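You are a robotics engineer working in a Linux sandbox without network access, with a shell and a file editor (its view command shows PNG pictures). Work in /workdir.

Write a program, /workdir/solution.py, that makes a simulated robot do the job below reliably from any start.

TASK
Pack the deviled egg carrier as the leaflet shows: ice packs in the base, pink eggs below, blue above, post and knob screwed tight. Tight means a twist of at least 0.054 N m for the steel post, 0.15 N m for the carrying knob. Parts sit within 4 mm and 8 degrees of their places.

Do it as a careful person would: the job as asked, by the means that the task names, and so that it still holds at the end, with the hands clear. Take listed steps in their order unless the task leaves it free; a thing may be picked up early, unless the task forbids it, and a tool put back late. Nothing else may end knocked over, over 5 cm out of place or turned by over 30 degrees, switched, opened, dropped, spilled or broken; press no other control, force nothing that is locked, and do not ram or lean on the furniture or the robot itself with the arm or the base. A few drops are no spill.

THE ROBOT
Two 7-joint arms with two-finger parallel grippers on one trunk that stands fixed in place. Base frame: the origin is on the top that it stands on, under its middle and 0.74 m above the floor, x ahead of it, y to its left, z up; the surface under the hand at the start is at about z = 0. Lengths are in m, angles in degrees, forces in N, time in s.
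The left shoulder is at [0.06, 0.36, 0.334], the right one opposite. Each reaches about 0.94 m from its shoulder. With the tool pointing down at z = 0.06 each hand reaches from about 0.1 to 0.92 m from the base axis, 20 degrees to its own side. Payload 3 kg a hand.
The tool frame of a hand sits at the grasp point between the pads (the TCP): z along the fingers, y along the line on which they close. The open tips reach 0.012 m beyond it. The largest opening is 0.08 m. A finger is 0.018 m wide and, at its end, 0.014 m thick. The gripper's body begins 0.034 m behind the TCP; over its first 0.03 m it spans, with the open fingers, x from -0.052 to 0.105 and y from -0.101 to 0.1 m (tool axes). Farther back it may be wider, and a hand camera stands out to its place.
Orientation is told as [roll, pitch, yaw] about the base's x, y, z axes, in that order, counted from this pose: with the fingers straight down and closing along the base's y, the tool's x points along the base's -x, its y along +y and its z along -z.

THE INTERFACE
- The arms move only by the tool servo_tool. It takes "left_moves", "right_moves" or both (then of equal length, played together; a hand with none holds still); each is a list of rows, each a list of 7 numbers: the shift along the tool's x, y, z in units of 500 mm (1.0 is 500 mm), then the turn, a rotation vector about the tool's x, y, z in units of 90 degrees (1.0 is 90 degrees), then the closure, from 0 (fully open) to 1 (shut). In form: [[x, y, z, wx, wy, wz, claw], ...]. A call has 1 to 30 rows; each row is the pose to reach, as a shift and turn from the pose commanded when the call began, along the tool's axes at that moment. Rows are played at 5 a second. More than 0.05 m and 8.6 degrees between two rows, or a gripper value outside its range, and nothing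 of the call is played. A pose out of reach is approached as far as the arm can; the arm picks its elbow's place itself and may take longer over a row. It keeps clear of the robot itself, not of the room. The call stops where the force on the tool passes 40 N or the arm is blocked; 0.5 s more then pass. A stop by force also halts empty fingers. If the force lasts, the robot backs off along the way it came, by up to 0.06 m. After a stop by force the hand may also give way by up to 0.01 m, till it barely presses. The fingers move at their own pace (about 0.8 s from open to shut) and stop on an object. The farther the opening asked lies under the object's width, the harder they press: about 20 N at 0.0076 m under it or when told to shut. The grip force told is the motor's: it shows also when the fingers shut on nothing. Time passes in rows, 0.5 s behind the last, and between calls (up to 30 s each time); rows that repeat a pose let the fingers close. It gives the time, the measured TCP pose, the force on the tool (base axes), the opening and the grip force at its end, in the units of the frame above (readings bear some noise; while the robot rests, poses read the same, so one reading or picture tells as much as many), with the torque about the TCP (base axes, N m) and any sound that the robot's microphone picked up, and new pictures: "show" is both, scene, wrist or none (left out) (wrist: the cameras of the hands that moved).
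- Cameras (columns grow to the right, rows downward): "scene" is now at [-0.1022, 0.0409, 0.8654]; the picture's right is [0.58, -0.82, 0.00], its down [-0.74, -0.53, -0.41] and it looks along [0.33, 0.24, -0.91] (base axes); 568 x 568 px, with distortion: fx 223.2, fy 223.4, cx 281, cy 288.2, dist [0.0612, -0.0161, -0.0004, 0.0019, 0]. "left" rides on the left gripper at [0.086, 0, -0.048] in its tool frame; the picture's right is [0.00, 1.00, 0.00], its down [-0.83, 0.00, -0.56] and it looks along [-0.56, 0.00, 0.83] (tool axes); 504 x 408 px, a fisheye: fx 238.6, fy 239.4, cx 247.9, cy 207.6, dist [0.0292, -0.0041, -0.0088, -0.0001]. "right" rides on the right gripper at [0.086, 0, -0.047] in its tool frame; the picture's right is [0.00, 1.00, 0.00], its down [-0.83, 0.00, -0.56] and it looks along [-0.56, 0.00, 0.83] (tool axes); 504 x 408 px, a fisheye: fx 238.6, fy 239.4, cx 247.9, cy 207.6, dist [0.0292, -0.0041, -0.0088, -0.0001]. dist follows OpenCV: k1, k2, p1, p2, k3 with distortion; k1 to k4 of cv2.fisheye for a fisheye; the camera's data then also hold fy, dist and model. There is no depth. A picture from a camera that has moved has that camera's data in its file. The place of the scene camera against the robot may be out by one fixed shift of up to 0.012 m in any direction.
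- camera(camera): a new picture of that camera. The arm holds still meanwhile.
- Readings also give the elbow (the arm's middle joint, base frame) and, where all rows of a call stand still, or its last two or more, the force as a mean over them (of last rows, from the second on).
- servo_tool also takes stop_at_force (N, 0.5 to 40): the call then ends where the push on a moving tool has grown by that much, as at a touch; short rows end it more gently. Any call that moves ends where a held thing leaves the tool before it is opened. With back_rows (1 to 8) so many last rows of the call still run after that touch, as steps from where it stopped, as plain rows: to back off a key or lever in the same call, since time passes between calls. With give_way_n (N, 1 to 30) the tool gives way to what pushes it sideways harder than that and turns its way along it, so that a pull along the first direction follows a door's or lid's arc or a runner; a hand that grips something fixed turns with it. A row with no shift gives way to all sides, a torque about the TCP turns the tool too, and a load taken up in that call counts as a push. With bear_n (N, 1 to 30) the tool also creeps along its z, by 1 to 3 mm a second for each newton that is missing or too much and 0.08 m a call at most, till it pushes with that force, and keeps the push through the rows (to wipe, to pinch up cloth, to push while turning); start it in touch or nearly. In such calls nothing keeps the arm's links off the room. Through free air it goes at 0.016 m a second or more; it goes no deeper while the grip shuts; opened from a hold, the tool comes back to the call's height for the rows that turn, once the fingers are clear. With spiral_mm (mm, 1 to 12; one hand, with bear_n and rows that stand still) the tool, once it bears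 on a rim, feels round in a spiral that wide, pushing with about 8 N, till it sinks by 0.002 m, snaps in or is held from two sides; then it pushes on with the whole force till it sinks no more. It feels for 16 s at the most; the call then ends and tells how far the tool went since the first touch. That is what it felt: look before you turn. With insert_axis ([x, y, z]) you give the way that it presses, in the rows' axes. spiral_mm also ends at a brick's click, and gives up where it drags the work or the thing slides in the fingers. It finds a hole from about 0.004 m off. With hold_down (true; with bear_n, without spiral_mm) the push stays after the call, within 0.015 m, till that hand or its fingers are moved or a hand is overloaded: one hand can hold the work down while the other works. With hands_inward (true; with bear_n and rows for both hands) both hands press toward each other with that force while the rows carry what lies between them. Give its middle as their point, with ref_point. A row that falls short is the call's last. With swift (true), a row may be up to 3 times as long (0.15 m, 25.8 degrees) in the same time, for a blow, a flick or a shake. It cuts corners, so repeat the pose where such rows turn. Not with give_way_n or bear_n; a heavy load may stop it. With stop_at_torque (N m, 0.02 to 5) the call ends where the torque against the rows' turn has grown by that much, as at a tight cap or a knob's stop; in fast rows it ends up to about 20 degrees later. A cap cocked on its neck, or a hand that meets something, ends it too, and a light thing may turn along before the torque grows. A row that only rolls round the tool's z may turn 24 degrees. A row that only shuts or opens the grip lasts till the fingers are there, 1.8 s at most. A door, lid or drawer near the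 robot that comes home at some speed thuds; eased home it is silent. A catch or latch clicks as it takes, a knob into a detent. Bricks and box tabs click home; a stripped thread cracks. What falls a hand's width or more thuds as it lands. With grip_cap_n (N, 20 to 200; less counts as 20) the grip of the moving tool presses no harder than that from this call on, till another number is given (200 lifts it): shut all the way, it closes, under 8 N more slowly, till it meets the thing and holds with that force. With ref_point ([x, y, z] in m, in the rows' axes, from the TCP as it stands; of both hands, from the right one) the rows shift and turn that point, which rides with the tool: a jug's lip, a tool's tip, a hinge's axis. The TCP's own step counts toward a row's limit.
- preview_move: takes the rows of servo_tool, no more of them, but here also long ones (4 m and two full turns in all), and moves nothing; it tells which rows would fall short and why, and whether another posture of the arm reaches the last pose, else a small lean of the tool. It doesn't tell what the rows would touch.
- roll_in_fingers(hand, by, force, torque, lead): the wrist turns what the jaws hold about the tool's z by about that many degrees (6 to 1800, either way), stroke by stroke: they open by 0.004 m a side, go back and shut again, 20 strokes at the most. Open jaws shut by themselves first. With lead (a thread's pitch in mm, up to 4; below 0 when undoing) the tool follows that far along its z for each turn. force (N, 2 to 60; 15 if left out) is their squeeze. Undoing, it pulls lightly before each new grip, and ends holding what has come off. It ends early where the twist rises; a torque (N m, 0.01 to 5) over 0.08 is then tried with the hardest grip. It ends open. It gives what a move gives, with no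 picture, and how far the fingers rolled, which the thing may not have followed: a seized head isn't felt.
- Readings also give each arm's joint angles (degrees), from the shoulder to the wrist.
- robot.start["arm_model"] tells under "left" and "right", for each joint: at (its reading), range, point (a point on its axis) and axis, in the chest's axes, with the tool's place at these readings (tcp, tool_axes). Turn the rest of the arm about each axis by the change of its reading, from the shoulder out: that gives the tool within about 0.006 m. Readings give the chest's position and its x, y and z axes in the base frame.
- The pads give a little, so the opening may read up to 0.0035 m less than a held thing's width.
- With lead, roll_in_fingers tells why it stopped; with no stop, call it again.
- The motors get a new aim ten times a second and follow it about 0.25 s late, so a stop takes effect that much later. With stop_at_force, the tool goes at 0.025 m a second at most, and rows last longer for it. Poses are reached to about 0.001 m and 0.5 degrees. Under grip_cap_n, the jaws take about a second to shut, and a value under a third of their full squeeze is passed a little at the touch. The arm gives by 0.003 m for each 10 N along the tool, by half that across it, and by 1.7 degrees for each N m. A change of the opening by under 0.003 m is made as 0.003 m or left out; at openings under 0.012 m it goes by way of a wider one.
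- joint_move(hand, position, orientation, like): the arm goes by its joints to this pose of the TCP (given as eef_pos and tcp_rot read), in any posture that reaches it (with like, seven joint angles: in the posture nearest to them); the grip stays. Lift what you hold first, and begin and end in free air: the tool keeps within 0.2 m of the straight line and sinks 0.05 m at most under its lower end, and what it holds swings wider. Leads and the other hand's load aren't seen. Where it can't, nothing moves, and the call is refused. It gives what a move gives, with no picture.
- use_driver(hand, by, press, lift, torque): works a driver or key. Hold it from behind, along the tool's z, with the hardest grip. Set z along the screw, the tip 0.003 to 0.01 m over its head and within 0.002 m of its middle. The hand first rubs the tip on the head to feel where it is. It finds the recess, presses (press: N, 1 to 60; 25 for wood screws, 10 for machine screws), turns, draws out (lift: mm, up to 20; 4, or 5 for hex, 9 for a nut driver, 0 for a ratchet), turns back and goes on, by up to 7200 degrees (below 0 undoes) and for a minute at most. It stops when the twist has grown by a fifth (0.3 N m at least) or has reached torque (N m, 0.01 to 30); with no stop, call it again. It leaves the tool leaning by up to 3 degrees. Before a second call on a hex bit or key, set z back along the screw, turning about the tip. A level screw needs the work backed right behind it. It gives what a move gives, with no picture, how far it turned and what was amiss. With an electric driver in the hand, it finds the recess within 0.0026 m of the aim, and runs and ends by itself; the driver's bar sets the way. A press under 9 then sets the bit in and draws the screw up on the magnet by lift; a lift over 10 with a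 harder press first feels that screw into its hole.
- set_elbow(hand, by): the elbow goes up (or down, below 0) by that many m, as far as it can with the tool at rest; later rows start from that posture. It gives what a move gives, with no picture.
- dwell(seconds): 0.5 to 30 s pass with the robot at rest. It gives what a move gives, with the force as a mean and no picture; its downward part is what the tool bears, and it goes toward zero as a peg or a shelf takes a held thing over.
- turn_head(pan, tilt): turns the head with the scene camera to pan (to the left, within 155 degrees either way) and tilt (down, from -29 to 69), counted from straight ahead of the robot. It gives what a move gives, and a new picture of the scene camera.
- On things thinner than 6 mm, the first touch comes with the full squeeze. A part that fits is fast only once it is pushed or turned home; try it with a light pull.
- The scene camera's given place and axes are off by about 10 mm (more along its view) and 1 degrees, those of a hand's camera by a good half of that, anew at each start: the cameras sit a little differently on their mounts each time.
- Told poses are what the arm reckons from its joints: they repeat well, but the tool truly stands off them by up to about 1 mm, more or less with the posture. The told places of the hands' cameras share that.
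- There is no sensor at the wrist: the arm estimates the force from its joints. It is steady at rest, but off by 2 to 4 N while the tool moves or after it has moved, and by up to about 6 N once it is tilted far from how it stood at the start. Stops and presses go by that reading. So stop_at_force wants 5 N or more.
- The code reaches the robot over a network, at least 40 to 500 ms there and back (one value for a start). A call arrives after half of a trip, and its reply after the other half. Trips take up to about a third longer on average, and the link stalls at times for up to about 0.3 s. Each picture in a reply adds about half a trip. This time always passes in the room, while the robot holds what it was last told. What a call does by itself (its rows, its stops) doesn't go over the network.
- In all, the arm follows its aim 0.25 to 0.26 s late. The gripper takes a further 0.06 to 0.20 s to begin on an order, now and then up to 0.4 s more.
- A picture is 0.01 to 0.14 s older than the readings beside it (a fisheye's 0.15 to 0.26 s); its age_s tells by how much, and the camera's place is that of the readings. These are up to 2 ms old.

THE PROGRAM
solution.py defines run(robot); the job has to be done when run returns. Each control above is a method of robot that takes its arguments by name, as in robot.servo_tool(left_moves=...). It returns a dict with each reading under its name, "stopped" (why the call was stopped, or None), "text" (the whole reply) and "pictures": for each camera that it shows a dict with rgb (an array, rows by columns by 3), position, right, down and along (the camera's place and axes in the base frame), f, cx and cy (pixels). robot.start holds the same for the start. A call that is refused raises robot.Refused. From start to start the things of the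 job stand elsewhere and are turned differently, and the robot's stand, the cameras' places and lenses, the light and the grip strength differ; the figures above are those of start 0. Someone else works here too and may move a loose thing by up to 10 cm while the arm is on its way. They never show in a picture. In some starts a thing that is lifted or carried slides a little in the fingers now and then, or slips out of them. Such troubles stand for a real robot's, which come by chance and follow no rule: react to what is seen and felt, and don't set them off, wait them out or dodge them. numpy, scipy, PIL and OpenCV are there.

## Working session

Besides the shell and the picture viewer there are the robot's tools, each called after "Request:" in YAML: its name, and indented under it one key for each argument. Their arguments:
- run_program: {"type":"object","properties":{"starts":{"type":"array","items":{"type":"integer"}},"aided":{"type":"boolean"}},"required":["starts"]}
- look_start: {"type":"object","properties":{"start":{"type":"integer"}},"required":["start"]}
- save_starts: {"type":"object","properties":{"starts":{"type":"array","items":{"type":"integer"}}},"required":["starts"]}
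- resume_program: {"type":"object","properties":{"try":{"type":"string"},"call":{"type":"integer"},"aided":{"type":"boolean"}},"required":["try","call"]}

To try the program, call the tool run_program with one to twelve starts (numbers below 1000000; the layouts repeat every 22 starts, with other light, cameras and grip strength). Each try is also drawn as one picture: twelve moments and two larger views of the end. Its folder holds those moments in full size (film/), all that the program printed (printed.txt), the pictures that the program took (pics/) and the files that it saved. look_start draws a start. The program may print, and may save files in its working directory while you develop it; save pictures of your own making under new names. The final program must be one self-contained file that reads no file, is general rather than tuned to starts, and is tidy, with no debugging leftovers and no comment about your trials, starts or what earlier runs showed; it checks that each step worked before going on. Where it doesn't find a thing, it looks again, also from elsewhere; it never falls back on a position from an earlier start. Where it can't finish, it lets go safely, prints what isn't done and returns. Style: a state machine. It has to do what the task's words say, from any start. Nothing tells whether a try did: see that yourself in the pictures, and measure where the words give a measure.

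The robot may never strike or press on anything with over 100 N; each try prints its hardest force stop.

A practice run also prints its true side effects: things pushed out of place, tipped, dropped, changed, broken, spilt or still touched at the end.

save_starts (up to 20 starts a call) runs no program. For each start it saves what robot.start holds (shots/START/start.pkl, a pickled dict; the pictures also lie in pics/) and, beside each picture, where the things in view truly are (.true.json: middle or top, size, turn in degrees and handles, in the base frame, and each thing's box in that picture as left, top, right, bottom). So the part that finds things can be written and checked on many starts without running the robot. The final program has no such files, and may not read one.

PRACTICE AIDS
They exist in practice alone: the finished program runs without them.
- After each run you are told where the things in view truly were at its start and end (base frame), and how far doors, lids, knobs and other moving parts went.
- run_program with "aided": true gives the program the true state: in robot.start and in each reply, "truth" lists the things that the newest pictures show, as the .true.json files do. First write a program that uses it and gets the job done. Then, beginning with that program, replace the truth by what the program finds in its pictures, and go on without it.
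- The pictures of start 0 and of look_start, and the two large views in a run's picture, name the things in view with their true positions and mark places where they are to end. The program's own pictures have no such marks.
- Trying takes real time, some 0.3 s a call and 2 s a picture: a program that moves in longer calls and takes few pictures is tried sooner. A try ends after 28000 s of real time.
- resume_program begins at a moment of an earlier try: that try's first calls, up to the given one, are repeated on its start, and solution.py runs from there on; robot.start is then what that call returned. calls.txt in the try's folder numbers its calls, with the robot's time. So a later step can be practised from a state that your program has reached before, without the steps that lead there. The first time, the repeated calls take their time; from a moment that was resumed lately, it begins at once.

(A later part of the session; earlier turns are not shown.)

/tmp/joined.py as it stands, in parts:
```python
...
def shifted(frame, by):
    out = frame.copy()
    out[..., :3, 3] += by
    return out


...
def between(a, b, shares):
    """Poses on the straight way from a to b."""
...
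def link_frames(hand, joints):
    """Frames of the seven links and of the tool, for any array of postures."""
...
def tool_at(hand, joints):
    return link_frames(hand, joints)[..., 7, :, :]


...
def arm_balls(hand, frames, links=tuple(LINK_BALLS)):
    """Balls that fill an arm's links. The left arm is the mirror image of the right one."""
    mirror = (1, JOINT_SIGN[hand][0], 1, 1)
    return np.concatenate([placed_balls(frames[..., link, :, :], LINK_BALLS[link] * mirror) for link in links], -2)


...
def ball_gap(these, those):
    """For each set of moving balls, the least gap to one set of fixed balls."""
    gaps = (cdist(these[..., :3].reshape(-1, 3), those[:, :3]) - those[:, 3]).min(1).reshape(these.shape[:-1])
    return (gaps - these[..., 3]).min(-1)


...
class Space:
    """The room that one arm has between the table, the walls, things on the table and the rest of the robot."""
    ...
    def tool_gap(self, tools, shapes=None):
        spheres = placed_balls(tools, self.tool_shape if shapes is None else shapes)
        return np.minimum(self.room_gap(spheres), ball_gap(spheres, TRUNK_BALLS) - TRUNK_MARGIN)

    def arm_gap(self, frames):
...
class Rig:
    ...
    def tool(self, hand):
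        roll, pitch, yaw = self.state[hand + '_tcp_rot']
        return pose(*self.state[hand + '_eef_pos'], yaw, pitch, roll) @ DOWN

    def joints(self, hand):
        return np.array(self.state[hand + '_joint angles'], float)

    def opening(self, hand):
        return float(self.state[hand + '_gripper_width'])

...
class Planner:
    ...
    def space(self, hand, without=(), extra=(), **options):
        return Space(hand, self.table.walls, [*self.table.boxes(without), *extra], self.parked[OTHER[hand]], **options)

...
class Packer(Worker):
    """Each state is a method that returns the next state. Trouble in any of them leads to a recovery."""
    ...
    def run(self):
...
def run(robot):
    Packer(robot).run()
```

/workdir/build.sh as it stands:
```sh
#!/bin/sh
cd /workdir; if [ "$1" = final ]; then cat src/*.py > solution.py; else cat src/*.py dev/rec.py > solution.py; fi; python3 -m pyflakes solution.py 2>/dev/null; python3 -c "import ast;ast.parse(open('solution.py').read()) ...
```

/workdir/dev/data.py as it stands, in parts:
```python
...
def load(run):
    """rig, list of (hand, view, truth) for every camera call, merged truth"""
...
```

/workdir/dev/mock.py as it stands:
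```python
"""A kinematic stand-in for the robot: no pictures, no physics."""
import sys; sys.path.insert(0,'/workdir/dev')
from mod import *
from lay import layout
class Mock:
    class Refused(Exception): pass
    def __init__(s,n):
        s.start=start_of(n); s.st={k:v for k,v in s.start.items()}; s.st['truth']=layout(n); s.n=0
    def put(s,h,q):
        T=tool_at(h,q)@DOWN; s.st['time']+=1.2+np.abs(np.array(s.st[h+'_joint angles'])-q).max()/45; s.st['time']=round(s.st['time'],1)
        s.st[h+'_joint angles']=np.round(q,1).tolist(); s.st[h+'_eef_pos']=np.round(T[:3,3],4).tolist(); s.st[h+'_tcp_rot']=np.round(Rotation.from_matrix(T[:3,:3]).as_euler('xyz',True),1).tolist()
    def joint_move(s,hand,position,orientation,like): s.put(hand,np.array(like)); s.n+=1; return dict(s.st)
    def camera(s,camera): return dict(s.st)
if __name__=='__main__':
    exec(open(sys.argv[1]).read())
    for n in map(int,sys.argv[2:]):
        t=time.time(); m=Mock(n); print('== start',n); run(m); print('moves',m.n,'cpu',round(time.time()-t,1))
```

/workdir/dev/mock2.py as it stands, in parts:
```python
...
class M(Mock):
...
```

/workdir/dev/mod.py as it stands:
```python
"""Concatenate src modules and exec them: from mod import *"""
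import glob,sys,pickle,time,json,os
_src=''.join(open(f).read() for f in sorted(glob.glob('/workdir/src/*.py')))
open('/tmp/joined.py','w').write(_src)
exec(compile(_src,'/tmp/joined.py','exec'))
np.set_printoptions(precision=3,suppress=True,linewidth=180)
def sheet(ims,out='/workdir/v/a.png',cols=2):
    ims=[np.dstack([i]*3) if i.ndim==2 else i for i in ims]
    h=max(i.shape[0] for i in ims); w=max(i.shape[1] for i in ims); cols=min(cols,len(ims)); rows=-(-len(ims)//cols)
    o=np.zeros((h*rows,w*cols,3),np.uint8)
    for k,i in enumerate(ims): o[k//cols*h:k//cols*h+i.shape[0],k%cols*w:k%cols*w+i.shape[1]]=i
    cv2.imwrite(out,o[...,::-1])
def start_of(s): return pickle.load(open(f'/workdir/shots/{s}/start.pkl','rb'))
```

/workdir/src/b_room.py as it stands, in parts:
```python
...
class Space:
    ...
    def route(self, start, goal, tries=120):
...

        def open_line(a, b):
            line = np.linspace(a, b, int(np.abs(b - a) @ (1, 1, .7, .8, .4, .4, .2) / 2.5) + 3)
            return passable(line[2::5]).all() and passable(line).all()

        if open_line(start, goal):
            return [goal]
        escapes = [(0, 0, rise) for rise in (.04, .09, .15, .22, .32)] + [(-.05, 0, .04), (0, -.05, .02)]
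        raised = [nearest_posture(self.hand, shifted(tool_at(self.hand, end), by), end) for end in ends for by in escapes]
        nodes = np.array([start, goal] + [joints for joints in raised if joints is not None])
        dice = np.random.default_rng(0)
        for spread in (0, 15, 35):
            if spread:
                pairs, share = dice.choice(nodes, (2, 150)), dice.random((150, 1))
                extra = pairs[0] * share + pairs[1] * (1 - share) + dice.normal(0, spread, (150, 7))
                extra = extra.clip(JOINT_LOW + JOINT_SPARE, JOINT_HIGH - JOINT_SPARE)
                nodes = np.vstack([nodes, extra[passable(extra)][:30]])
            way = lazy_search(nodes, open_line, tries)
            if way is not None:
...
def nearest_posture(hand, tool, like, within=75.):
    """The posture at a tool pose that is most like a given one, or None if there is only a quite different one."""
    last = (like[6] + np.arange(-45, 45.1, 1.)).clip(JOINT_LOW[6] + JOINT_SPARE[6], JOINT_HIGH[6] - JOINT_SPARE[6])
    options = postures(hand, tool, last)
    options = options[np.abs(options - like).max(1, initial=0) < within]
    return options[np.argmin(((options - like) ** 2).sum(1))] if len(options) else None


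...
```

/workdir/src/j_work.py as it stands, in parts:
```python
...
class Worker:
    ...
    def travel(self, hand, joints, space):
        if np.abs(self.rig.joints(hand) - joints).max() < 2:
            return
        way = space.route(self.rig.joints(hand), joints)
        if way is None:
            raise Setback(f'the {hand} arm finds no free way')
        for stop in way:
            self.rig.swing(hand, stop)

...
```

```bash
cd /workdir && export OMP_NUM_THREADS=1 && cat > /tmp/t5.py <<'E'
import os; os.environ['FAULT']='.02'
import sys; sys.path.insert(0,'/workdir/dev')
import mock2,mod,traceback
from mock2 import *
mock2.N=1
old=Space.route
def route(s,a,b,**k):
    r=old(s,a,b,**k)
    if r is None and any(f.name=='travel' for f in traceback.extract_stack()):
        print('left',p.rig.joints('left').round(),p.rig.tool('left')[:3,3], p.rig.opening('right'))
        L=np.linspace(a,b,15); fr=link_frames(s.hand,L)
        print(np.c_[fr[:,7,:3,3],s.tool_gap(fr[:,7]),s.arm_gap(fr),ball_gap(arm_balls(s.hand,fr),s.other)])
        for tries in (200,400,1000):
            t=time.time(); r=old(s,a,b,tries=tries); print(tries,r,time.time()-t)
        print('reverse',old(s,b,a)); sys.exit()
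    return r
Space.route=route
m=M(1); m.st['stopped']=None; p=m.packer=Packer(m); p.say=lambda w:print(w) if w.startswith('trou') else 0; p.run()
E
python3 /tmp/t5.py | cut -c1-260
```

```text
trouble in put: the base is not where it was
trouble in take: the blue egg is not where it was
left [  8. -30.  -2. 108.  -1. 102.   6.] [0.42 0.33 0.6 ] 0.0667
[[ 0.381  0.313  0.102  0.04   0.04   0.078]
 [ 0.452  0.273  0.155  0.04   0.04   0.125]
 [ 0.514  0.222  0.207  0.025  0.04   0.082]
 [ 0.566  0.162  0.258 -0.007 -0.009  0.068]
 [ 0.608  0.095  0.306 -0.044 -0.051  0.092]
 [ 0.637  0.023  0.352 -0.069 -0.08   0.131]
 [ 0.653 -0.052  0.395 -0.08  -0.095  0.188]
 [ 0.657 -0.127  0.435 -0.078 -0.097  0.249]
 [ 0.649 -0.2    0.472 -0.063 -0.085  0.308]
 [ 0.63  -0.269  0.504 -0.037 -0.062  0.362]
 [ 0.601 -0.332  0.532 -0.    -0.028  0.411]
 [ 0.563 -0.387  0.556  0.04   0.014  0.421]
 [ 0.519 -0.434  0.575  0.04   0.04   0.422]
 [ 0.471 -0.472  0.59   0.04   0.04   0.424]
 [ 0.42  -0.5    0.6    0.04   0.04   0.427]]
200 [array([ 24.751, -30.554,  -5.296, 156.893, -37.858, 104.786, -75.69 ]), array([-20.477, -25.866,  -0.533, 105.116,  -0.237, 100.748, -21.   ])] 1.2963566780090332
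400 [array([ 24.751, -30.554,  -5.296, 156.893, -37.858, 104.786, -75.69 ]), array([-20.477, -25.866,  -0.533, 105.116,  -0.237, 100.748, -21.   ])] 1.3629953861236572
1000 [array([ 24.751, -30.554,  -5.296, 156.893, -37.858, 104.786, -75.69 ]), array([-20.477, -25.866,  -0.533, 105.116,  -0.237, 100.748, -21.   ])] 1.4250483512878418
reverse None
```

```bash
cd /workdir && export OMP_NUM_THREADS=1 && python3 - <<'E'
def sub(path, old, new, count=1):
    s=open(path).read(); assert s.count(old)>=1, (path, old); open(path,'w').write(s.replace(old,new,count))
sub('src/b_room.py','''        raised = [nearest_posture(self.hand, shifted(tool_at(self.hand, end), by), end) for end in ends for by in escapes]
        nodes = np.array([start, goal] + [joints for joints in raised if joints is not None])
''','''        tools, shares = tool_at(self.hand, ends), (.3, .5, .7)
        stops = [(shifted(tool, by), end) for tool, end in zip(tools, ends) for by in escapes]
        stops += [(shifted(tool, (0, 0, rise)), start + share * (goal - start))
                  for tool, share in zip(between(*tools, shares), shares) for rise in (.04, .15)]
        stops = [nearest_posture(self.hand, tool, like) for tool, like in stops]
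        nodes = np.array([start, goal] + [joints for joints in stops if joints is not None])
''')
sub('src/j_work.py','way = space.route(self.rig.joints(hand), joints)','way = space.route(self.rig.joints(hand), joints, tries=500)')
E
(FAULT=.02 python3 dev/mock2.py 1 4 5 > /tmp/m2.txt 2>&1 &) ; FAULT=.03 python3 dev/mock2.py 2 8 17 2>&1 | tail -20 | cut -c1-1200; while pgrep -f mock2.py >/dev/null; do sleep 2; done; tail -20 /tmp/m2.txt | cut -c1-1200; ./build.sh
```

```text
   servo out of reach
2 calls 555 sim 1106.4 cpu 63 ['trouble in take: the tray is not where it was', 'trouble in put: the base is not where it was', 'trouble in put: the pink egg is not where it was', 'trouble in take: the block is not where it was', 'trouble in put: the base is not where it was', 'trouble in take: the tray is not where it was', 'trouble in take: the blue egg is not where it was', 'trouble in check: the tray is not where it was', 'trouble in finish: the knob is not seen down on the cover', 'the carrier is packed']
8 calls 443 sim 882.4 cpu 35 ['trouble in take: the tray is not where it was', 'trouble in take: the tray is not where it was', 'trouble in check: the tray is not where it was', 'trouble in take: the blue egg is not where it was', 'trouble in check: the blue egg is not seen in its place', 'trouble in check: the cover is not seen in its place', 'the carrier is packed']
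17 calls 520 sim 992.8 cpu 57 ['trouble in put: the base is not where it was', 'trouble in take: the tray is not where it was', 'trouble in check: the tray is not where it was', 'trouble in take: the blue egg is not where it was', 'trouble in take: the cover has slipped out of the fingers', 'trouble in take: the knob is not where it was', 'the carrier is packed']
1 calls 455 sim 860.2 cpu 51 ['trouble in put: the base is not where it was', 'trouble in take: the blue egg is not where it was', 'trouble in take: the blue egg is not where it was', 'trouble in screw: the cover is not where it was', 'the carrier is packed']
4 calls 352 sim 647.5 cpu 34 ['trouble in put: the knob is not where it was', 'the carrier is packed']
5 calls 411 sim 795.3 cpu 36 ['trouble in take: the pink egg is not where it was', 'trouble in check: the tray is not where it was', 'trouble in take: the fingers did not close on the tray', 'trouble in take: the blue egg is not where it was', 'the carrier is packed']
2231 solution.py
```

Request:
run_program:
  starts: [0,1,2,3,7,8,13,17,18,20]
  aided: true

```text
start 0: the program ran to its end; ended at 1560 s after 888 calls; force stops 0; side effects: none; picture: runs/042_start0/film.png
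truly, at the start (base frame, m): carrier base middle [0.301, 0.43, 0.017], turned -89.0 degrees; ice pack middle [0.414, 0.416, 0.01], turned -83.0 degrees; ice pack middle [0.47, 0.419, 0.01], turned -90.0 degrees; egg tray middle [0.183, 0.202, 0.021], turned -4.0 degrees; pink deviled egg middle [0.382, 0.609, 0.026], turned 149.0 degrees; pink deviled egg middle [0.311, 0.766, 0.016], turned -42.0 degrees; pink deviled egg middle [0.298, 0.646, 0.026], turned 96.0 degrees; egg tray middle [0.424, 0.264, 0.021], turned -88.0 degrees; blue deviled egg middle [0.27, 0.562, 0.026], turned 85.0 degrees; blue deviled egg middle [0.144, 0.465, 0.016], turned -64.0 degrees; blue deviled egg middle [0.168, 0.662, 0.016], turned -176.0 degrees; blue deviled egg middle [0.42, 0.535, 0.016], turned 173.0 degrees; clear cover middle [0.545, 0.069, 0.054], turned 107.0 degrees; steel post middle [0.238, 0.073, 0.066], turned -78.0 degrees; carrying knob middle [0.389, 0.041, 0.017], turned 161.0 degrees; blue dye cup middle [0.472, -0.143, 0.038], turned -90.0 degrees
truly, at the end (base frame, m): carrier base middle [0.411, 0.452, 0.017], turned -94.0 degrees; egg tray middle [0.411, 0.452, 0.091], turned 79.0 degrees; pink deviled egg middle [0.444, 0.411, 0.047], turned 86.0 degrees; pink deviled egg middle [0.372, 0.417, 0.047], turned -95.0 degrees; egg tray middle [0.411, 0.452, 0.049], turned -94.0 degrees; blue deviled egg middle [0.369, 0.421, 0.089], turned -103.0 degrees; blue deviled egg middle [0.439, 0.408, 0.089], turned 79.0 degrees; blue deviled egg middle [0.453, 0.484, 0.089], turned 79.0 degrees; blue deviled egg middle [0.383, 0.497, 0.089], turned 76.0 degrees; clear cover middle [0.411, 0.452, 0.088], turned 79.0 degrees; steel post middle [0.411, 0.452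, 0.082], turned -4.0 degrees; carrying knob middle [0.389, 0.041, 0.017], turned 161.0 degrees
  340 s  trouble in take: the pink egg is not where it was
  636 s  trouble in check: the upper tray does not sit right
  777 s  trouble in take: the blue egg has slipped out of the fingers
 1013 s  trouble in check: the cover does not sit right
 1082 s  trouble in put: the cover does not go down into its place
 1133 s  not found: base, cover
 1184 s  not found: base, cover
 1184 s  trouble in survey: the base is not to be found
 1229 s  not found: base, cover
 1274 s  not found: base, cover
 1274 s  trouble in survey: the base is not to be found
 1324 s  not found: base, cover
 1368 s  not found: base, cover
 1368 s  trouble in survey: the base is not to be found
 1414 s  not found: base, cover
 1463 s  not found: base, cover
 1463 s  trouble in survey: the base is not to be found
 1508 s  not found: base, cover
 1553 s  not found: base, cover
 1553 s  trouble in survey: the base is not to be found
 1553 s  not done: cover, knob
calls 889 real 2639 cpu 119

start 1: the program ran to its end; ended at 519 s after 262 calls; force stops 2, the hardest at 40 N; side effects: none; picture: runs/042_start1/film.png
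truly, at the start (base frame, m): carrier base middle [0.226, 0.15, 0.017], turned -86.0 degrees; ice pack middle [0.349, 0.133, 0.01], turned -97.0 degrees; ice pack middle [0.428, 0.093, 0.01], turned -92.0 degrees; egg tray middle [0.221, -0.045, 0.021], turned -103.0 degrees; pink deviled egg middle [0.077, 0.196, 0.016], turned 150.0 degrees; pink deviled egg middle [0.269, 0.293, 0.026], turned -99.0 degrees; pink deviled egg middle [0.25, 0.38, 0.026], turned 112.0 degrees; pink deviled egg middle [0.519, 0.423, 0.016], turned 124.0 degrees; egg tray middle [0.393, -0.068, 0.021], turned -91.0 degrees; blue deviled egg middle [0.25, 0.463, 0.016], turned 44.0 degrees; blue deviled egg middle [0.19, 0.296, 0.026], turned -111.0 degrees; blue deviled egg middle [0.342, 0.382, 0.026], turned 75.0 degrees; blue deviled egg middle [0.375, 0.293, 0.026], turned 161.0 degrees; clear cover middle [0.485, -0.242, 0.054], turned -94.0 degrees; steel post middle [0.209, -0.282, 0.066], turned -86.0 degrees; carrying knob middle [0.146, -0.173, 0.017], turned -141.0 degrees
truly, at the end (base frame, m): carrier base middle [0.338, 0.136, 0.017], turned -90.0 degrees; ice pack middle [0.303, 0.144, 0.019], turned -90.0 degrees; ice pack middle [0.371, 0.14, 0.019], turned -90.0 degrees; egg tray middle [0.221, -0.045, 0.021], turned -103.0 degrees; pink deviled egg middle [0.077, 0.196, 0.016], turned 150.0 degrees; pink deviled egg middle [0.269, 0.293, 0.026], turned -99.0 degrees; pink deviled egg middle [0.25, 0.38, 0.026], turned 112.0 degrees; pink deviled egg middle [0.519, 0.423, 0.016], turned 124.0 degrees; egg tray middle [0.393, -0.068, 0.021], turned -91.0 degrees; blue deviled egg middle [0.25, 0.463, 0.016], turned 44.0 degrees; blue deviled egg middle [0.19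, 0.296, 0.026], turned -111.0 degrees; blue deviled egg middle [0.342, 0.382, 0.026], turned 75.0 degrees; blue deviled egg middle [0.375, 0.293, 0.026], turned 161.0 degrees; clear cover middle [0.485, -0.242, 0.054], turned -94.0 degrees; steel post middle [0.209, -0.282, 0.066], turned -86.0 degrees; carrying knob middle [0.146, -0.173, 0.017], turned -141.0 degrees
  190 s  trouble in press: an ice pack stays caught on an edge
  219 s  trouble in press: an ice pack stays caught on an edge
  299 s  trouble in press: an ice pack stays caught on an edge
  324 s  trouble in press: an ice pack stays caught on an edge
  406 s  trouble in press: an ice pack stays caught on an edge
  435 s  trouble in press: an ice pack stays caught on an edge
  514 s  trouble in press: an ice pack stays caught on an edge
  514 s  not done: lower tray, pink egg, pink egg, pink egg, pink egg, post, upper tray, blue egg, blue egg, b
calls 263 real 879 cpu 53

start 2: the program ran to its end; ended at 576 s after 276 calls; force stops 1, the hardest at 40 N; side effects: none; picture: runs/042_start2/film.png
truly, at the start (base frame, m): carrier base middle [0.301, 0.44, 0.017], turned -91.0 degrees; ice pack middle [0.419, 0.423, 0.01], turned -95.0 degrees; ice pack middle [0.472, 0.421, 0.01], turned -91.0 degrees; egg tray middle [0.262, 0.26, 0.021], turned -77.0 degrees; pink deviled egg middle [0.162, 0.439, 0.016], turned 90.0 degrees; pink deviled egg middle [0.173, 0.528, 0.016], turned 75.0 degrees; pink deviled egg middle [0.521, 0.769, 0.016], turned 178.0 degrees; pink deviled egg middle [0.468, 0.667, 0.026], turned -164.0 degrees; egg tray middle [0.421, 0.267, 0.021], turned -90.0 degrees; blue deviled egg middle [0.087, 0.586, 0.016], turned -25.0 degrees; blue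 deviled egg middle [0.244, 0.655, 0.026], turned -43.0 degrees; blue deviled egg middle [0.294, 0.787, 0.016], turned -104.0 degrees; blue deviled egg middle [0.392, 0.572, 0.026], turned 45.0 degrees; clear cover middle [0.467, 0.051, 0.054], turned 119.0 degrees; steel post middle [0.245, 0.06, 0.066], turned -76.0 degrees; carrying knob middle [0.118, 0.176, 0.017], turned 164.0 degrees
truly, at the end (base frame, m): carrier base middle [0.409, 0.443, 0.017], turned -89.0 degrees; ice pack middle [0.375, 0.433, 0.019], turned -88.0 degrees; ice pack middle [0.442, 0.443, 0.019], turned -88.0 degrees; egg tray middle [0.262, 0.26, 0.021], turned -77.0 degrees; pink deviled egg middle [0.162, 0.439, 0.016], turned 90.0 degrees; pink deviled egg middle [0.521, 0.769, 0.016], turned 178.0 degrees; pink deviled egg middle [0.468, 0.667, 0.026], turned -164.0 degrees; egg tray middle [0.421, 0.267, 0.021], turned -90.0 degrees; blue deviled egg middle [0.294, 0.787, 0.016], turned -104.0 degrees; blue deviled egg middle [0.392, 0.572, 0.026], turned 45.0 degrees; clear cover middle [0.467, 0.051, 0.054], turned 119.0 degrees; steel post middle [0.245, 0.06, 0.066], turned -76.0 degrees; carrying knob middle [0.118, 0.176, 0.017], turned 164.0 degrees
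  247 s  trouble in press: an ice pack stays caught on an edge
  277 s  trouble in press: an ice pack stays caught on an edge
  358 s  trouble in press: an ice pack stays caught on an edge
  388 s  trouble in press: an ice pack stays caught on an edge
  466 s  trouble in press: an ice pack stays caught on an edge
  495 s  trouble in press: an ice pack stays caught on an edge
  573 s  trouble in press: an ice pack stays caught on an edge
  573 s  not done: lower tray, pink egg, pink egg, pink egg, pink egg, post, upper tray, blue egg, blue egg, b
calls 277 real 974 cpu 68

start 3: the program ran to its end; ended at 1263 s after 729 calls; force stops 0; side effects: none; picture: runs/042_start3/film.png
truly, at the start (base frame, m): carrier base middle [0.297, 0.445, 0.017], turned -90.0 degrees; ice pack middle [0.413, 0.447, 0.01], turned -98.0 degrees; ice pack middle [0.47, 0.442, 0.01], turned -93.0 degrees; egg tray middle [0.201, 0.255, 0.021], turned -88.0 degrees; pink deviled egg middle [0.151, 0.564, 0.016], turned -144.0 degrees; pink deviled egg middle [0.179, 0.471, 0.016], turned -16.0 degrees; pink deviled egg middle [0.187, 0.755, 0.016], turned 133.0 degrees; pink deviled egg middle [0.467, 0.716, 0.018], turned 7.0 degrees; egg tray middle [0.384, 0.275, 0.021], turned -90.0 degrees; blue deviled egg middle [0.416, 0.786, 0.016], turned 85.0 degrees; blue deviled egg middle [0.39, 0.648, 0.026], turned 86.0 degrees; blue deviled egg middle [0.14, 0.657, 0.016], turned 12.0 degrees; blue deviled egg middle [0.44, 0.535, 0.018], turned 180.0 degrees; clear cover middle [0.417, 0.056, 0.054], turned 168.0 degrees; steel post middle [0.146, 0.062, 0.066], turned -127.0 degrees; carrying knob middle [0.175, 0.141, 0.017], turned 169.0 degrees
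truly, at the end (base frame, m): carrier base middle [0.413, 0.448, 0.017], turned -98.0 degrees; egg tray middle [0.412, 0.448, 0.091], turned -95.0 degrees; pink deviled egg middle [0.444, 0.404, 0.047], turned -97.0 degrees; pink deviled egg middle [0.371, 0.414, 0.047], turned 82.0 degrees; egg tray middle [0.413, 0.448, 0.049], turned -98.0 degrees; blue deviled egg middle [0.451, 0.483, 0.089], turned 86.0 degrees; blue deviled egg middle [0.373, 0.413, 0.089], turned 86.0 degrees; blue deviled egg middle [0.444, 0.406, 0.089], turned -95.0 degrees; blue deviled egg middle [0.379, 0.49, 0.089], turned 85.0 degrees; clear cover middle [0.412, 0.447, 0.088], turned -92.0 degrees; steel post middle [0.413, 0.448, 0.082], turned -158.0 degrees; carrying knob middle [0.175, 0.141, 0.017], turned 169.0 degrees
  753 s  trouble in check: the cover does not sit right
  816 s  trouble in put: the cover does not go down into its place
  866 s  not found: base, cover
  906 s  not found: base, cover
  906 s  trouble in survey: the base is not to be found
  950 s  not found: base, cover
  996 s  not found: base, cover
  996 s  trouble in survey: the base is not to be found
 1037 s  not found: base, cover
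 1080 s  not found: base, cover
 1080 s  trouble in survey: the base is not to be found
 1128 s  not found: base, cover
 1168 s  not found: base, cover
 1168 s  trouble in survey: the base is not to be found
 1212 s  not found: base, cover
 1257 s  not found: base, cover
 1257 s  trouble in survey: the base is not to be found
 1257 s  not done: cover, knob
calls 730 real 2213 cpu 112

start 7: the program ran to its end; ended at 1597 s after 831 calls; force stops 0; side effects: none; picture: runs/042_start7/film.png
truly, at the start (base frame, m): carrier base middle [0.297, 0.145, 0.017], turned -90.0 degrees; ice pack middle [0.136, 0.121, 0.01], turned 32.0 degrees; ice pack middle [0.475, 0.148, 0.01], turned -88.0 degrees; egg tray middle [0.27, -0.036, 0.021], turned -86.0 degrees; pink deviled egg middle [0.411, 0.097, 0.016], turned 150.0 degrees; pink deviled egg middle [0.418, 0.242, 0.019], turned 6.0 degrees; pink deviled egg middle [0.311, 0.497, 0.016], turned -133.0 degrees; pink deviled egg middle [0.423, 0.519, 0.016], turned -119.0 degrees; egg tray middle [0.434, -0.041, 0.021], turned -83.0 degrees; blue deviled egg middle [0.153, 0.248, 0.016], turned 28.0 degrees; blue deviled egg middle [0.293, 0.307, 0.026], turned -98.0 degrees; blue deviled egg middle [0.414, 0.383, 0.026], turned 115.0 degrees; blue deviled egg middle [0.235, 0.401, 0.026], turned -61.0 degrees; clear cover middle [0.403, -0.255, 0.054], turned -176.0 degrees; steel post middle [0.263, -0.17, 0.066], turned -89.0 degrees; carrying knob middle [0.154, -0.162, 0.017], turned 121.0 degrees
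truly, at the end (base frame, m): carrier base middle [0.296, 0.143, 0.017], turned -91.0 degrees; egg tray middle [0.296, 0.143, 0.091], turned -91.0 degrees; pink deviled egg middle [0.26, 0.182, 0.047], turned 88.0 degrees; pink deviled egg middle [0.333, 0.181, 0.047], turned 89.0 degrees; pink deviled egg middle [0.332, 0.102, 0.047], turned -91.0 degrees; pink deviled egg middle [0.259, 0.104, 0.047], turned 90.0 degrees; egg tray middle [0.296, 0.143, 0.049], turned -91.0 degrees; blue deviled egg middle [0.261, 0.183, 0.089], turned 86.0 degrees; blue deviled egg middle [0.259, 0.105, 0.089], turned 89.0 degrees; blue deviled egg middle [0.333, 0.181, 0.089], turned 89.0 degrees; blue deviled egg middle [0.332, 0.102, 0.089], turned -92.0 degrees; clear cover middle [0.296, 0.143, 0.077], turned -90.0 degrees; steel post middle [0.296, 0.143, 0.082], turned -61.0 degrees; carrying knob middle [0.154, -0.162, 0.017], turned 121.0 degrees
  395 s  trouble in take: the fingers did not close on the pink egg
  550 s  trouble in take: the block is not where it was
  991 s  trouble in check: the base is not where it was
 1042 s  not found: base, cover
 1092 s  not found: base, cover
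 1092 s  trouble in survey: the base is not to be found
 1142 s  not found: base, cover
 1190 s  not found: base, cover
 1190 s  trouble in survey: the base is not to be found
 1241 s  not found: base, cover
 1290 s  not found: base, cover
 1290 s  trouble in survey: the base is not to be found
 1340 s  not found: base, cover
 1390 s  not found: base, cover
 1390 s  trouble in survey: the base is not to be found
 1440 s  not found: base, cover
 1488 s  not found: base, cover
 1488 s  trouble in survey: the base is not to be found
 1539 s  not found: base, cover
 1588 s  not found: base, cover
 1588 s  trouble in survey: the base is not to be found
 1588 s  not done: cover, knob
calls 832 real 2460 cpu 122

start 8: the program ran to its end; ended at 486 s after 286 calls; force stops 2, the hardest at 40 N; side effects: none; picture: runs/042_start8/film.png
truly, at the start (base frame, m): carrier base middle [0.253, 0.146, 0.017], turned -85.0 degrees; ice pack middle [0.393, 0.109, 0.01], turned -112.0 degrees; ice pack middle [0.487, 0.101, 0.01], turned -84.0 degrees; egg tray middle [0.268, -0.029, 0.021], turned -95.0 degrees; pink deviled egg middle [0.336, 0.461, 0.016], turned 57.0 degrees; pink deviled egg middle [0.052, 0.224, 0.016], turned -32.0 degrees; pink deviled egg middle [0.385, 0.293, 0.026], turned -87.0 degrees; pink deviled egg middle [0.557, 0.409, 0.016], turned 106.0 degrees; egg tray middle [0.428, -0.077, 0.021], turned -92.0 degrees; blue deviled egg middle [0.475, 0.296, 0.026], turned -7.0 degrees; blue deviled egg middle [0.27, 0.279, 0.026], turned -48.0 degrees; blue deviled egg middle [0.447, 0.452, 0.016], turned -76.0 degrees; blue deviled egg middle [0.249, 0.422, 0.018], turned -36.0 degrees; clear cover middle [0.421, -0.282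, 0.054], turned -75.0 degrees; steel post middle [0.237, -0.275, 0.066], turned -68.0 degrees; carrying knob middle [0.091, -0.091, 0.017], turned 3.0 degrees
truly, at the end (base frame, m): carrier base middle [0.252, 0.146, 0.017], turned -85.0 degrees; ice pack middle [0.219, 0.143, 0.016], turned -85.0 degrees; ice pack middle [0.517, 0.109, 0.01], turned -89.0 degrees; egg tray middle [0.268, -0.029, 0.021], turned -95.0 degrees; pink deviled egg middle [0.336, 0.461, 0.016], turned 57.0 degrees; pink deviled egg middle [0.052, 0.224, 0.016], turned -32.0 degrees; pink deviled egg middle [0.385, 0.293, 0.026], turned -87.0 degrees; pink deviled egg middle [0.557, 0.409, 0.016], turned 106.0 degrees; egg tray middle [0.428, -0.077, 0.021], turned -92.0 degrees; blue deviled egg middle [0.475, 0.296, 0.026], turned -7.0 degrees; blue deviled egg middle [0.27, 0.279, 0.026], turned -48.0 degrees; blue deviled egg middle [0.447, 0.452, 0.016], turned -76.0 degrees; blue deviled egg middle [0.249, 0.422, 0.018], turned -36.0 degrees; clear cover middle [0.421, -0.282, 0.054], turned -75.0 degrees; steel post middle [0.237, -0.275, 0.066], turned -68.0 degrees; carrying knob middle [0.091, -0.091, 0.017], turned 3.0 degrees
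  111 s  trouble in take: the fingers did not close on the ice pack
  172 s  trouble in take: the fingers did not close on the ice pack
  236 s  trouble in take: the fingers did not close on the ice pack
  296 s  trouble in take: the fingers did not close on the ice pack
  355 s  trouble in take: the fingers did not close on the ice pack
  421 s  trouble in take: the fingers did not close on the ice pack
  477 s  trouble in take: the fingers did not close on the ice pack
  477 s  not done: ice pack, lower tray, pink egg, pink egg, pink egg, pink egg, post, upper tray, blue egg, b
calls 287 real 791 cpu 56

start 13: the program ran to its end; ended at 581 s after 284 calls; force stops 0; side effects: none; picture: runs/042_start13/film.png
truly, at the start (base frame, m): carrier base middle [0.249, 0.138, 0.017], turned -90.0 degrees; ice pack middle [0.376, 0.12, 0.01], turned -73.0 degrees; ice pack middle [0.468, 0.112, 0.01], turned -80.0 degrees; egg tray middle [0.272, -0.074, 0.021], turned -84.0 degrees; pink deviled egg middle [0.169, 0.418, 0.016], turned -126.0 degrees; pink deviled egg middle [0.258, 0.478, 0.016], turned -163.0 degrees; pink deviled egg middle [0.422, 0.448, 0.016], turned -78.0 degrees; pink deviled egg middle [0.339, 0.477, 0.016], turned -91.0 degrees; egg tray middle [0.424, -0.053, 0.021], turned -88.0 degrees; blue deviled egg middle [0.28, 0.399, 0.026], turned 17.0 degrees; blue deviled egg middle [0.103, 0.197, 0.016], turned -93.0 degrees; blue deviled egg middle [0.533, 0.439, 0.016], turned -168.0 degrees; blue deviled egg middle [0.421, 0.239, 0.018], turned -14.0 degrees; clear cover middle [0.406, -0.271, 0.054], turned -95.0 degrees; steel post middle [0.151, -0.129, 0.066], turned -62.0 degrees; carrying knob middle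 [0.568, -0.197, 0.017], turned 172.0 degrees
truly, at the end (base frame, m): carrier base middle [0.341, 0.136, 0.017], turned -87.0 degrees; ice pack middle [0.307, 0.135, 0.016], turned -88.0 degrees; ice pack middle [0.374, 0.144, 0.019], turned -87.0 degrees; egg tray middle [0.272, -0.074, 0.021], turned -84.0 degrees; pink deviled egg middle [0.169, 0.418, 0.016], turned -126.0 degrees; pink deviled egg middle [0.258, 0.478, 0.016], turned -163.0 degrees; pink deviled egg middle [0.422, 0.448, 0.016], turned -78.0 degrees; pink deviled egg middle [0.339, 0.477, 0.016], turned -91.0 degrees; egg tray middle [0.424, -0.053, 0.021], turned -88.0 degrees; blue deviled egg middle [0.28, 0.399, 0.026], turned 17.0 degrees; blue deviled egg middle [0.103, 0.197, 0.016], turned -93.0 degrees; blue deviled egg middle [0.533, 0.439, 0.016], turned -168.0 degrees; blue deviled egg middle [0.145, -0.003, 0.016], turned -45.0 degrees; clear cover middle [0.406, -0.271, 0.054], turned -95.0 degrees; steel post middle [0.151, -0.129, 0.066], turned -62.0 degrees; carrying knob middle [0.568, -0.197, 0.017], turned 172.0 degrees
  238 s  trouble in press: an ice pack stays caught on an edge
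  268 s  trouble in press: an ice pack stays caught on an edge
  353 s  trouble in press: an ice pack stays caught on an edge
  383 s  trouble in press: an ice pack stays caught on an edge
  466 s  trouble in press: an ice pack stays caught on an edge
  496 s  trouble in press: an ice pack stays caught on an edge
  577 s  trouble in press: an ice pack stays caught on an edge
  577 s  not done: lower tray, pink egg, pink egg, pink egg, pink egg, post, upper tray, blue egg, blue egg, b
calls 285 real 995 cpu 56

start 17: the program ran to its end; ended at 1560 s after 898 calls; force stops 0; side effects: none; picture: runs/042_start17/film.png
truly, at the start (base frame, m): carrier base middle [0.25, 0.096, 0.017], turned -89.0 degrees; ice pack middle [0.356, 0.095, 0.01], turned -96.0 degrees; ice pack middle [0.427, 0.086, 0.01], turned -90.0 degrees; egg tray middle [0.217, -0.075, 0.021], turned -88.0 degrees; pink deviled egg middle [0.297, 0.223, 0.026], turned 26.0 degrees; pink deviled egg middle [0.396, 0.214, 0.026], turned -42.0 degrees; pink deviled egg middle [0.059, 0.216, 0.016], turned -176.0 degrees; pink deviled egg middle [0.348, 0.428, 0.016], turned -1.0 degrees; egg tray middle [0.38, -0.072, 0.021], turned -93.0 degrees; blue deviled egg middle [0.121, 0.051, 0.016], turned -3.0 degrees; blue deviled egg middle [0.399, 0.361, 0.018], turned 7.0 degrees; blue deviled egg middle [0.118, 0.13, 0.016], turned -68.0 degrees; blue deviled egg middle [0.488, 0.335, 0.016], turned -93.0 degrees; clear cover middle [0.391, -0.3, 0.054], turned -145.0 degrees; steel post middle [0.236, -0.246, 0.066], turned -59.0 degrees; carrying knob middle [0.102, -0.136, 0.017], turned -135.0 degrees
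truly, at the end (base frame, m): carrier base middle [0.253, 0.095, 0.017], turned -98.0 degrees; egg tray middle [0.253, 0.095, 0.091], turned -98.0 degrees; pink deviled egg middle [0.293, 0.129, 0.047], turned 82.0 degrees; pink deviled egg middle [0.222, 0.139, 0.047], turned -99.0 degrees; pink deviled egg middle [0.283, 0.051, 0.047], turned -96.0 degrees; pink deviled egg middle [0.211, 0.061, 0.047], turned 82.0 degrees; egg tray middle [0.253, 0.095, 0.049], turned -98.0 degrees; blue deviled egg middle [0.223, 0.139, 0.089], turned 81.0 degrees; blue deviled egg middle [0.283, 0.052, 0.089], turned 83.0 degrees; blue deviled egg middle [0.212, 0.062, 0.089], turned -99.0 degrees; blue deviled egg middle [0.294, 0.128, 0.089], turned -99.0 degrees; clear cover middle [0.253, 0.095, 0.077], turned -98.0 degrees; steel post middle [0.253, 0.095, 0.082], turned -38.0 degrees; carrying knob middle [0.102, -0.136, 0.017], turned -135.0 degrees
  344 s  trouble in take: the pink egg has slipped out of the fingers
  660 s  trouble in take: the tray is not where it was
  832 s  trouble in check: the blue egg does not sit right
 1006 s  trouble in check: the base is not where it was
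 1050 s  not found: base, cover
 1098 s  not found: base, cover
 1098 s  trouble in survey: the base is not to be found
 1141 s  not found: base, cover
 1186 s  not found: base, cover
 1186 s  trouble in survey: the base is not to be found
 1234 s  not found: base, cover
 1277 s  not found: base, cover
 1277 s  trouble in survey: the base is not to be found
 1323 s  not found: base, cover
 1370 s  not found: base, cover
 1370 s  trouble in survey: the base is not to be found
 1416 s  not found: base, cover
 1462 s  not found: base, cover
 1462 s  trouble in survey: the base is not to be found
 1510 s  not found: base, cover
 1553 s  not found: base, cover
 1553 s  trouble in survey: the base is not to be found
 1553 s  not done: cover, knob
calls 899 real 2545 cpu 161

start 18: the program ran to its end; ended at 1282 s after 712 calls; force stops 0; side effects: none; picture: runs/042_start18/film.png
truly, at the start (base frame, m): carrier base middle [0.297, 0.145, 0.017], turned -90.0 degrees; ice pack middle [0.407, 0.127, 0.01], turned -86.0 degrees; ice pack middle [0.476, 0.16, 0.01], turned -97.0 degrees; egg tray middle [0.287, -0.019, 0.021], turned -91.0 degrees; pink deviled egg middle [0.414, 0.466, 0.016], turned 43.0 degrees; pink deviled egg middle [0.322, 0.285, 0.026], turned -107.0 degrees; pink deviled egg middle [0.202, 0.267, 0.026], turned -174.0 degrees; pink deviled egg middle [0.23, 0.478, 0.016], turned -80.0 degrees; egg tray middle [0.435, -0.035, 0.021], turned -90.0 degrees; blue deviled egg middle [0.156, 0.115, 0.016], turned -62.0 degrees; blue deviled egg middle [0.299, 0.36, 0.026], turned -102.0 degrees; blue deviled egg middle [0.529, 0.466, 0.016], turned 138.0 degrees; blue deviled egg middle [0.15, 0.199, 0.016], turned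 -3.0 degrees; clear cover middle [0.503, -0.257, 0.054], turned 87.0 degrees; steel post middle [0.195, -0.267, 0.066], turned -83.0 degrees; carrying knob middle [0.325, -0.229, 0.017], turned 109.0 degrees
truly, at the end (base frame, m): carrier base middle [0.359, 0.148, 0.017], turned -90.0 degrees; egg tray middle [0.359, 0.149, 0.049], turned -90.0 degrees; pink deviled egg middle [0.396, 0.187, 0.047], turned -92.0 degrees; pink deviled egg middle [0.323, 0.188, 0.047], turned -88.0 degrees; pink deviled egg middle [0.323, 0.111, 0.047], turned 89.0 degrees; pink deviled egg middle [0.395, 0.109, 0.047], turned -91.0 degrees; egg tray middle [0.359, 0.148, 0.091], turned -90.0 degrees; blue deviled egg middle [0.323, 0.187, 0.089], turned -90.0 degrees; blue deviled egg middle [0.322, 0.109, 0.089], turned -90.0 degrees; blue deviled egg middle [0.395, 0.186, 0.089], turned 91.0 degrees; blue deviled egg middle [0.395, 0.108, 0.089], turned -90.0 degrees; clear cover middle [0.359, 0.148, 0.077], turned 90.0 degrees; steel post middle [0.359, 0.148, 0.082], turned -105.0 degrees; carrying knob middle [0.325, -0.229, 0.017], turned 109.0 degrees
  738 s  trouble in check: the base is not where it was
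  780 s  not found: base, cover
  824 s  not found: base, cover
  824 s  trouble in survey: the base is not to be found
  868 s  not found: base, cover
  914 s  not found: base, cover
  914 s  trouble in survey: the base is not to be found
  959 s  not found: base, cover
 1003 s  not found: base, cover
 1003 s  trouble in survey: the base is not to be found
 1049 s  not found: base, cover
 1094 s  not found: base, cover
 1094 s  trouble in survey: the base is not to be found
 1139 s  not found: base, cover
 1185 s  not found: base, cover
 1185 s  trouble in survey: the base is not to be found
 1230 s  not found: base, cover
 1274 s  not found: base, cover
 1274 s  trouble in survey: the base is not to be found
 1274 s  not done: cover, knob
calls 713 real 2084 cpu 101

start 20: the program ran to its end; ended at 1516 s after 739 calls; force stops 0; side effects: none; picture: runs/042_start20/film.png
truly, at the start (base frame, m): carrier base middle [0.271, 0.558, 0.017], turned -91.0 degrees; ice pack middle [0.414, 0.527, 0.01], turned -103.0 degrees; ice pack middle [0.474, 0.545, 0.01], turned -88.0 degrees; egg tray middle [0.238, 0.329, 0.021], turned -73.0 degrees; pink deviled egg middle [0.204, 0.778, 0.02], turned 4.0 degrees; pink deviled egg middle [0.112, 0.483, 0.016], turned -1.0 degrees; pink deviled egg middle [0.427, 0.691, 0.026], turned -98.0 degrees; pink deviled egg middle [0.451, 0.767, 0.026], turned -94.0 degrees; egg tray middle [0.412, 0.338, 0.021], turned -93.0 degrees; blue deviled egg middle [0.103, 0.576, 0.016], turned -73.0 degrees; blue deviled egg middle [0.366, 0.787, 0.026], turned -52.0 degrees; blue deviled egg middle [0.537, 0.849, 0.016], turned -131.0 degrees; blue deviled egg middle [0.143, 0.697, 0.016], turned 78.0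 degrees; clear cover middle [0.429, 0.138, 0.054], turned 95.0 degrees; steel post middle [0.274, 0.192, 0.066], turned -71.0 degrees; carrying knob middle [0.235, 0.116, 0.017], turned 43.0 degrees
truly, at the end (base frame, m): carrier base middle [0.354, 0.558, 0.017], turned -100.0 degrees; egg tray middle [0.355, 0.558, 0.091], turned -100.0 degrees; pink deviled egg middle [0.312, 0.526, 0.047], turned 82.0 degrees; pink deviled egg middle [0.383, 0.515, 0.047], turned -100.0 degrees; egg tray middle [0.354, 0.559, 0.049], turned -100.0 degrees; blue deviled egg middle [0.313, 0.526, 0.089], turned -99.0 degrees; blue deviled egg middle [0.384, 0.514, 0.089], turned -98.0 degrees; blue deviled egg middle [0.397, 0.591, 0.089], turned -101.0 degrees; blue deviled egg middle [0.326, 0.603, 0.089], turned 80.0 degrees; clear cover middle [0.355, 0.558, 0.077], turned 80.0 degrees; steel post middle [0.354, 0.558, 0.082], turned 20.0 degrees; carrying knob middle [0.235, 0.116, 0.017], turned 43.0 degrees
  867 s  trouble in check: the base is not where it was
  918 s  not found: base, cover
  970 s  not found: base, cover
  970 s  trouble in survey: the base is not to be found
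 1023 s  not found: base, cover
 1080 s  not found: base, cover
 1080 s  trouble in survey: the base is not to be found
 1131 s  not found: base, cover
 1183 s  not found: base, cover
 1183 s  trouble in survey: the base is not to be found
 1243 s  not found: base, cover
 1294 s  not found: base, cover
 1294 s  trouble in survey: the base is not to be found
 1348 s  not found: base, cover
 1404 s  not found: base, cover
 1404 s  trouble in survey: the base is not to be found
 1455 s  not found: base, cover
 1509 s  not found: base, cover
 1509 s  trouble in survey: the base is not to be found
 1509 s  not done: cover, knob
calls 740 real 2328 cpu 114
```

```bash
cd /workdir && export OMP_NUM_THREADS=1 && cat > dev/packs.py <<'E'
import sys,pickle,glob,numpy as np
for run in sys.argv[1:]:
  for d in sorted(glob.glob(f'/workdir/runs/{run}')):
    L=pickle.load(open(d+'/log.pkl','rb')); N=pickle.load(open(d+'/dev.pkl','rb'))['notes']; print(d[-12:]); last=None; ev=[(i,1,n[8:75]) for i,n in N if ('pack' in n or 'base' in n) and 'not ' not in n and 'trouble' not in n and 'in place' not in n]
    for i,(n,k,r) in enumerate(L[:260]):
        T=not isinstance(r,str) and r.get('truth')
        if n!='camera' or not T: continue
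        b=[t for t in T if 'base' in t['name']]
        if not b: continue
        b=b[0]; y=np.radians(b['yaw']); R=np.array([[np.cos(y),np.sin(y)],[-np.sin(y),np.cos(y)]])
        P=sorted([(*(R@(np.array(t['centre'])-b['centre'])[:2]*1000).round().astype(int).tolist(),round(t['centre'][2]*1000),round((t['yaw']-b['yaw']+90)%180-90),round(t['tilt'])) for t in T if 'ice' in t['name'] and np.hypot(*(np.array(t['centre'])-b['centre'])[:2])<.06 and t['centre'][2]<.035],key=lambda p:p[1])
        if P and (last is None or len(P)>len(last) or (len(P)==len(last) and np.abs(np.array(P)-last).max()>1)): ev.append((i,0,'      true '+str(P))); last=np.array(P)
    for e in sorted(ev)[:12]: print(' ',e[0],e[2])
E
python3 dev/packs.py 042_start1 042_start2 042_start13 042_start0 042_start3 042_start7
```

```text
s/042_start1
  42  PLAN right ice pack at [ 0.349  0.134 -0.   ] lean 0 width 0.029 c
  63       true [(-6, -33, 19, 0, 3)]
  63  PLAN right ice pack at [ 0.428  0.094 -0.   ] lean 12 width 0.029 
  81       true [(-5, -34, 19, 0, 3), (-5, 34, 19, 0, 3)]
  81  PLAN right base at [ 0.225  0.151 -0.   ] lean 0 width 0.024 cost 
  95       true [(-4, -33, 19, 0, 3), (-3, 34, 19, 0, 3)]
  95  base is set down elsewhere
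  109       true [(-7, -35, 19, 0, 3), (-3, 34, 19, 0, 3)]
  123       true [(-9, -36, 19, 0, 3), (-3, 33, 19, 0, 3)]
  174       true [(-8, -33, 19, 0, 3), (-3, 34, 19, -1, 3)]
  211       true [(-6, -36, 19, 0, 3), (-4, 33, 19, 0, 3)]
s/042_start2
  45  PLAN right ice pack at [ 0.42   0.422 -0.   ] lean 15 width 0.029 
  64       true [(3, -33, 19, 0, 3)]
  64  PLAN left ice pack at [ 0.472  0.42  -0.   ] lean 12 width 0.029 c
  85  PLAN left ice pack at [0.159 0.719 0.   ] lean 15 width 0.029 cost
  85  ice pack is set down elsewhere
  103       true [(3, -34, 19, 0, 3), (2, 33, 19, 0, 3)]
  103  PLAN left base at [ 0.303  0.439 -0.   ] lean 20 width 0.024 cost 
  120  base is set down elsewhere
  134       true [(8, -35, 19, 0, 3), (1, 33, 19, 1, 3)]
/042_start13
  42  PLAN right ice pack at [ 0.376  0.12  -0.   ] lean 0 width 0.029 c
  61       true [(0, -33, 16, 0, 0)]
  61  PLAN right ice pack at [ 0.468  0.112 -0.   ] lean 12 width 0.029 
  78       true [(0, -33, 16, 0, 0), (-2, 33, 19, 0, 3)]
  96  PLAN right base at [ 0.25   0.138 -0.   ] lean 0 width 0.024 cost 
  111  base is set down elsewhere
  133       true [(0, -34, 16, 0, 0), (-8, 33, 19, 0, 3)]
  198       true [(0, -34, 16, 0, 0), (-10, 32, 19, 0, 3)]
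  235       true [(1, -34, 16, 0, 0), (-6, 33, 19, 0, 3)]
s/042_start0
  45  PLAN left ice pack at [ 0.469  0.419 -0.   ] lean 0 width 0.029 co
  62       true [(0, 34, 16, 0, 0)]
  62  PLAN left ice pack at [ 0.414  0.417 -0.   ] lean 15 width 0.029 c
  79       true [(-2, -33, 16, 0, 0), (0, 34, 16, 0, 0)]
  96  PLAN left base at [ 0.301  0.432 -0.   ] lean 20 width 0.024 cost 
  112  base is set down elsewhere
s/042_start3
  44  PLAN left ice pack at [ 0.412  0.447 -0.   ] lean 15 width 0.029 c
  60       true [(0, -33, 16, 0, 0)]
  60  PLAN left ice pack at [ 0.469  0.441 -0.   ] lean 12 width 0.029 c
  77       true [(0, -33, 16, 0, 0), (2, 35, 16, 0, 0)]
  96  PLAN left base at [ 0.295  0.446 -0.   ] lean 20 width 0.024 cost 
  111       true [(0, -33, 16, 0, 0), (0, 35, 16, 0, 0)]
  111  base is set down elsewhere
  146       true [(0, -35, 16, 0, 0), (0, 33, 16, 0, 0)]
s/042_start7
  42  PLAN right ice pack at [ 0.135  0.12  -0.   ] lean 15 width 0.029 
  61       true [(-1, -33, 16, 0, 0)]
  61  PLAN right ice pack at [ 0.474  0.146 -0.   ] lean 12 width 0.029 
  77       true [(-1, -33, 16, 0, 0), (1, 33, 16, 0, 0)]
  134       true [(1, -33, 16, 0, 0), (1, 33, 16, 0, 0)]
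  143       true [(1, -33, 16, 0, 0), (1, 35, 16, 0, 0)]
```

```bash
cd /workdir && export OMP_NUM_THREADS=1 && cut -c1-250 dev/fits.py; python3 dev/fits.py 042_start1,042_start2,042_start13 pack base 2>&1 | awk '$2<100' | cut -c1-150 | head -60
```

```text
"""fits.py RUN [filter]: the close fits of a run against the truth; replay(run, i) gives what is needed to redo one."""
import sys; sys.path.insert(0,'/workdir/dev')
from data import *
from calls import rundir, getlog
NAME={v.name:k for k,v in KINDS.items()}; KIND={v.name:v for v in KINDS.values()}
def height(kind): return max(t[2] for t in kind.tiers)
def truth_of(log,i,kind,near):
    L=[t for t in log[i][2].get('truth') or [] if t['name']==NAME[kind.name]]
    return min(L,key=lambda t:np.linalg.norm(np.array(t['centre'])-near[:3,3])) if L else None
def err(kind,F,t):
    if F is None or t is None: return None
    c=(F@(0,0,height(kind)/2,1))[:3]; d=level(F)[:3,:3].T@(c-t['centre'])
    return np.r_[d*1000,wrapped(yaw_of(F)-t['yaw'],360/kind.turns) if kind.turns else 0,tilt_of(F),t['tilt']]
def fmt(e): return 'None' if e is None else '[%5.1f %5.1f %5.1f] yaw %5.1f tilt %4.1f/%4.1f'%tuple(e)
class Run:
    def __init__(s,name):
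        s.dir=rundir(name); s.log=getlog(name); s.dev=pickle.load(open(s.dir+'/dev.pkl','rb')); s.fits=s.dev['fits']
        s.rig=Rig(Fake(s.log[0][2]))
        for n,(fix,wood) in s.dev['cams'].items(): s.rig.cameras[n].fix,s.rig.cameras[n].wood=fix,wood
    def view(s,i):
        for _,_,r in s.log[:i+1]: s.rig.state.update(r if isinstance(r,dict) else {})
        n,k,r=s.log[i]; v=s.rig.view_of(k['camera'],r['pictures'][k['camera']]); v.tool=s.rig.tool(k['camera']); v.index=i; return v
    def table(s,f):
        T=Table(None); T.loose=[Thing(KIND[n],F) for n,F in f['others']]; return T
if __name__=='__main__':
    for name in sys.argv[1].split(','):
        R=Run(name)
        for j,f in enumerate(R.fits):
            i=f['views'][0] if f['views'] else None
            if i is None or len(f['views'])>1: continue
            kind=KIND[f['kind']]; t=truth_of(R.log,i,kind,f['guess'])
            line=f"{j:3d} c{i} s{f['step']} {f['state'][:6]:6s} {'held' if f['held'] else '    '} {f['kind']:9s} guess {fmt(err(kind,f['guess'],t))} | out {fmt(err(kind,f['out'],t))}"
            if len(sys.argv)<3 or all(w in line for w in sys.argv[2:]): print(line)
def draw(view,kind,frames,scale=2):
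    im=cv2.resize(view.rgb,None,fx=scale,fy=scale,interpolation=cv2.INTER_CUBIC)
    for F,col in zip(frames,((255,0,0),(0,255,0),(255,255,0))):
        if F is None: continue
        for pts,_,_ in kind.outlines:
            for p in view.project(outline(view,carried(F,pts))[0]): cv2.circle(im,tuple(int(round((x+.5)*scale-.5)) for x in p),1,col,-1)
    return im
```

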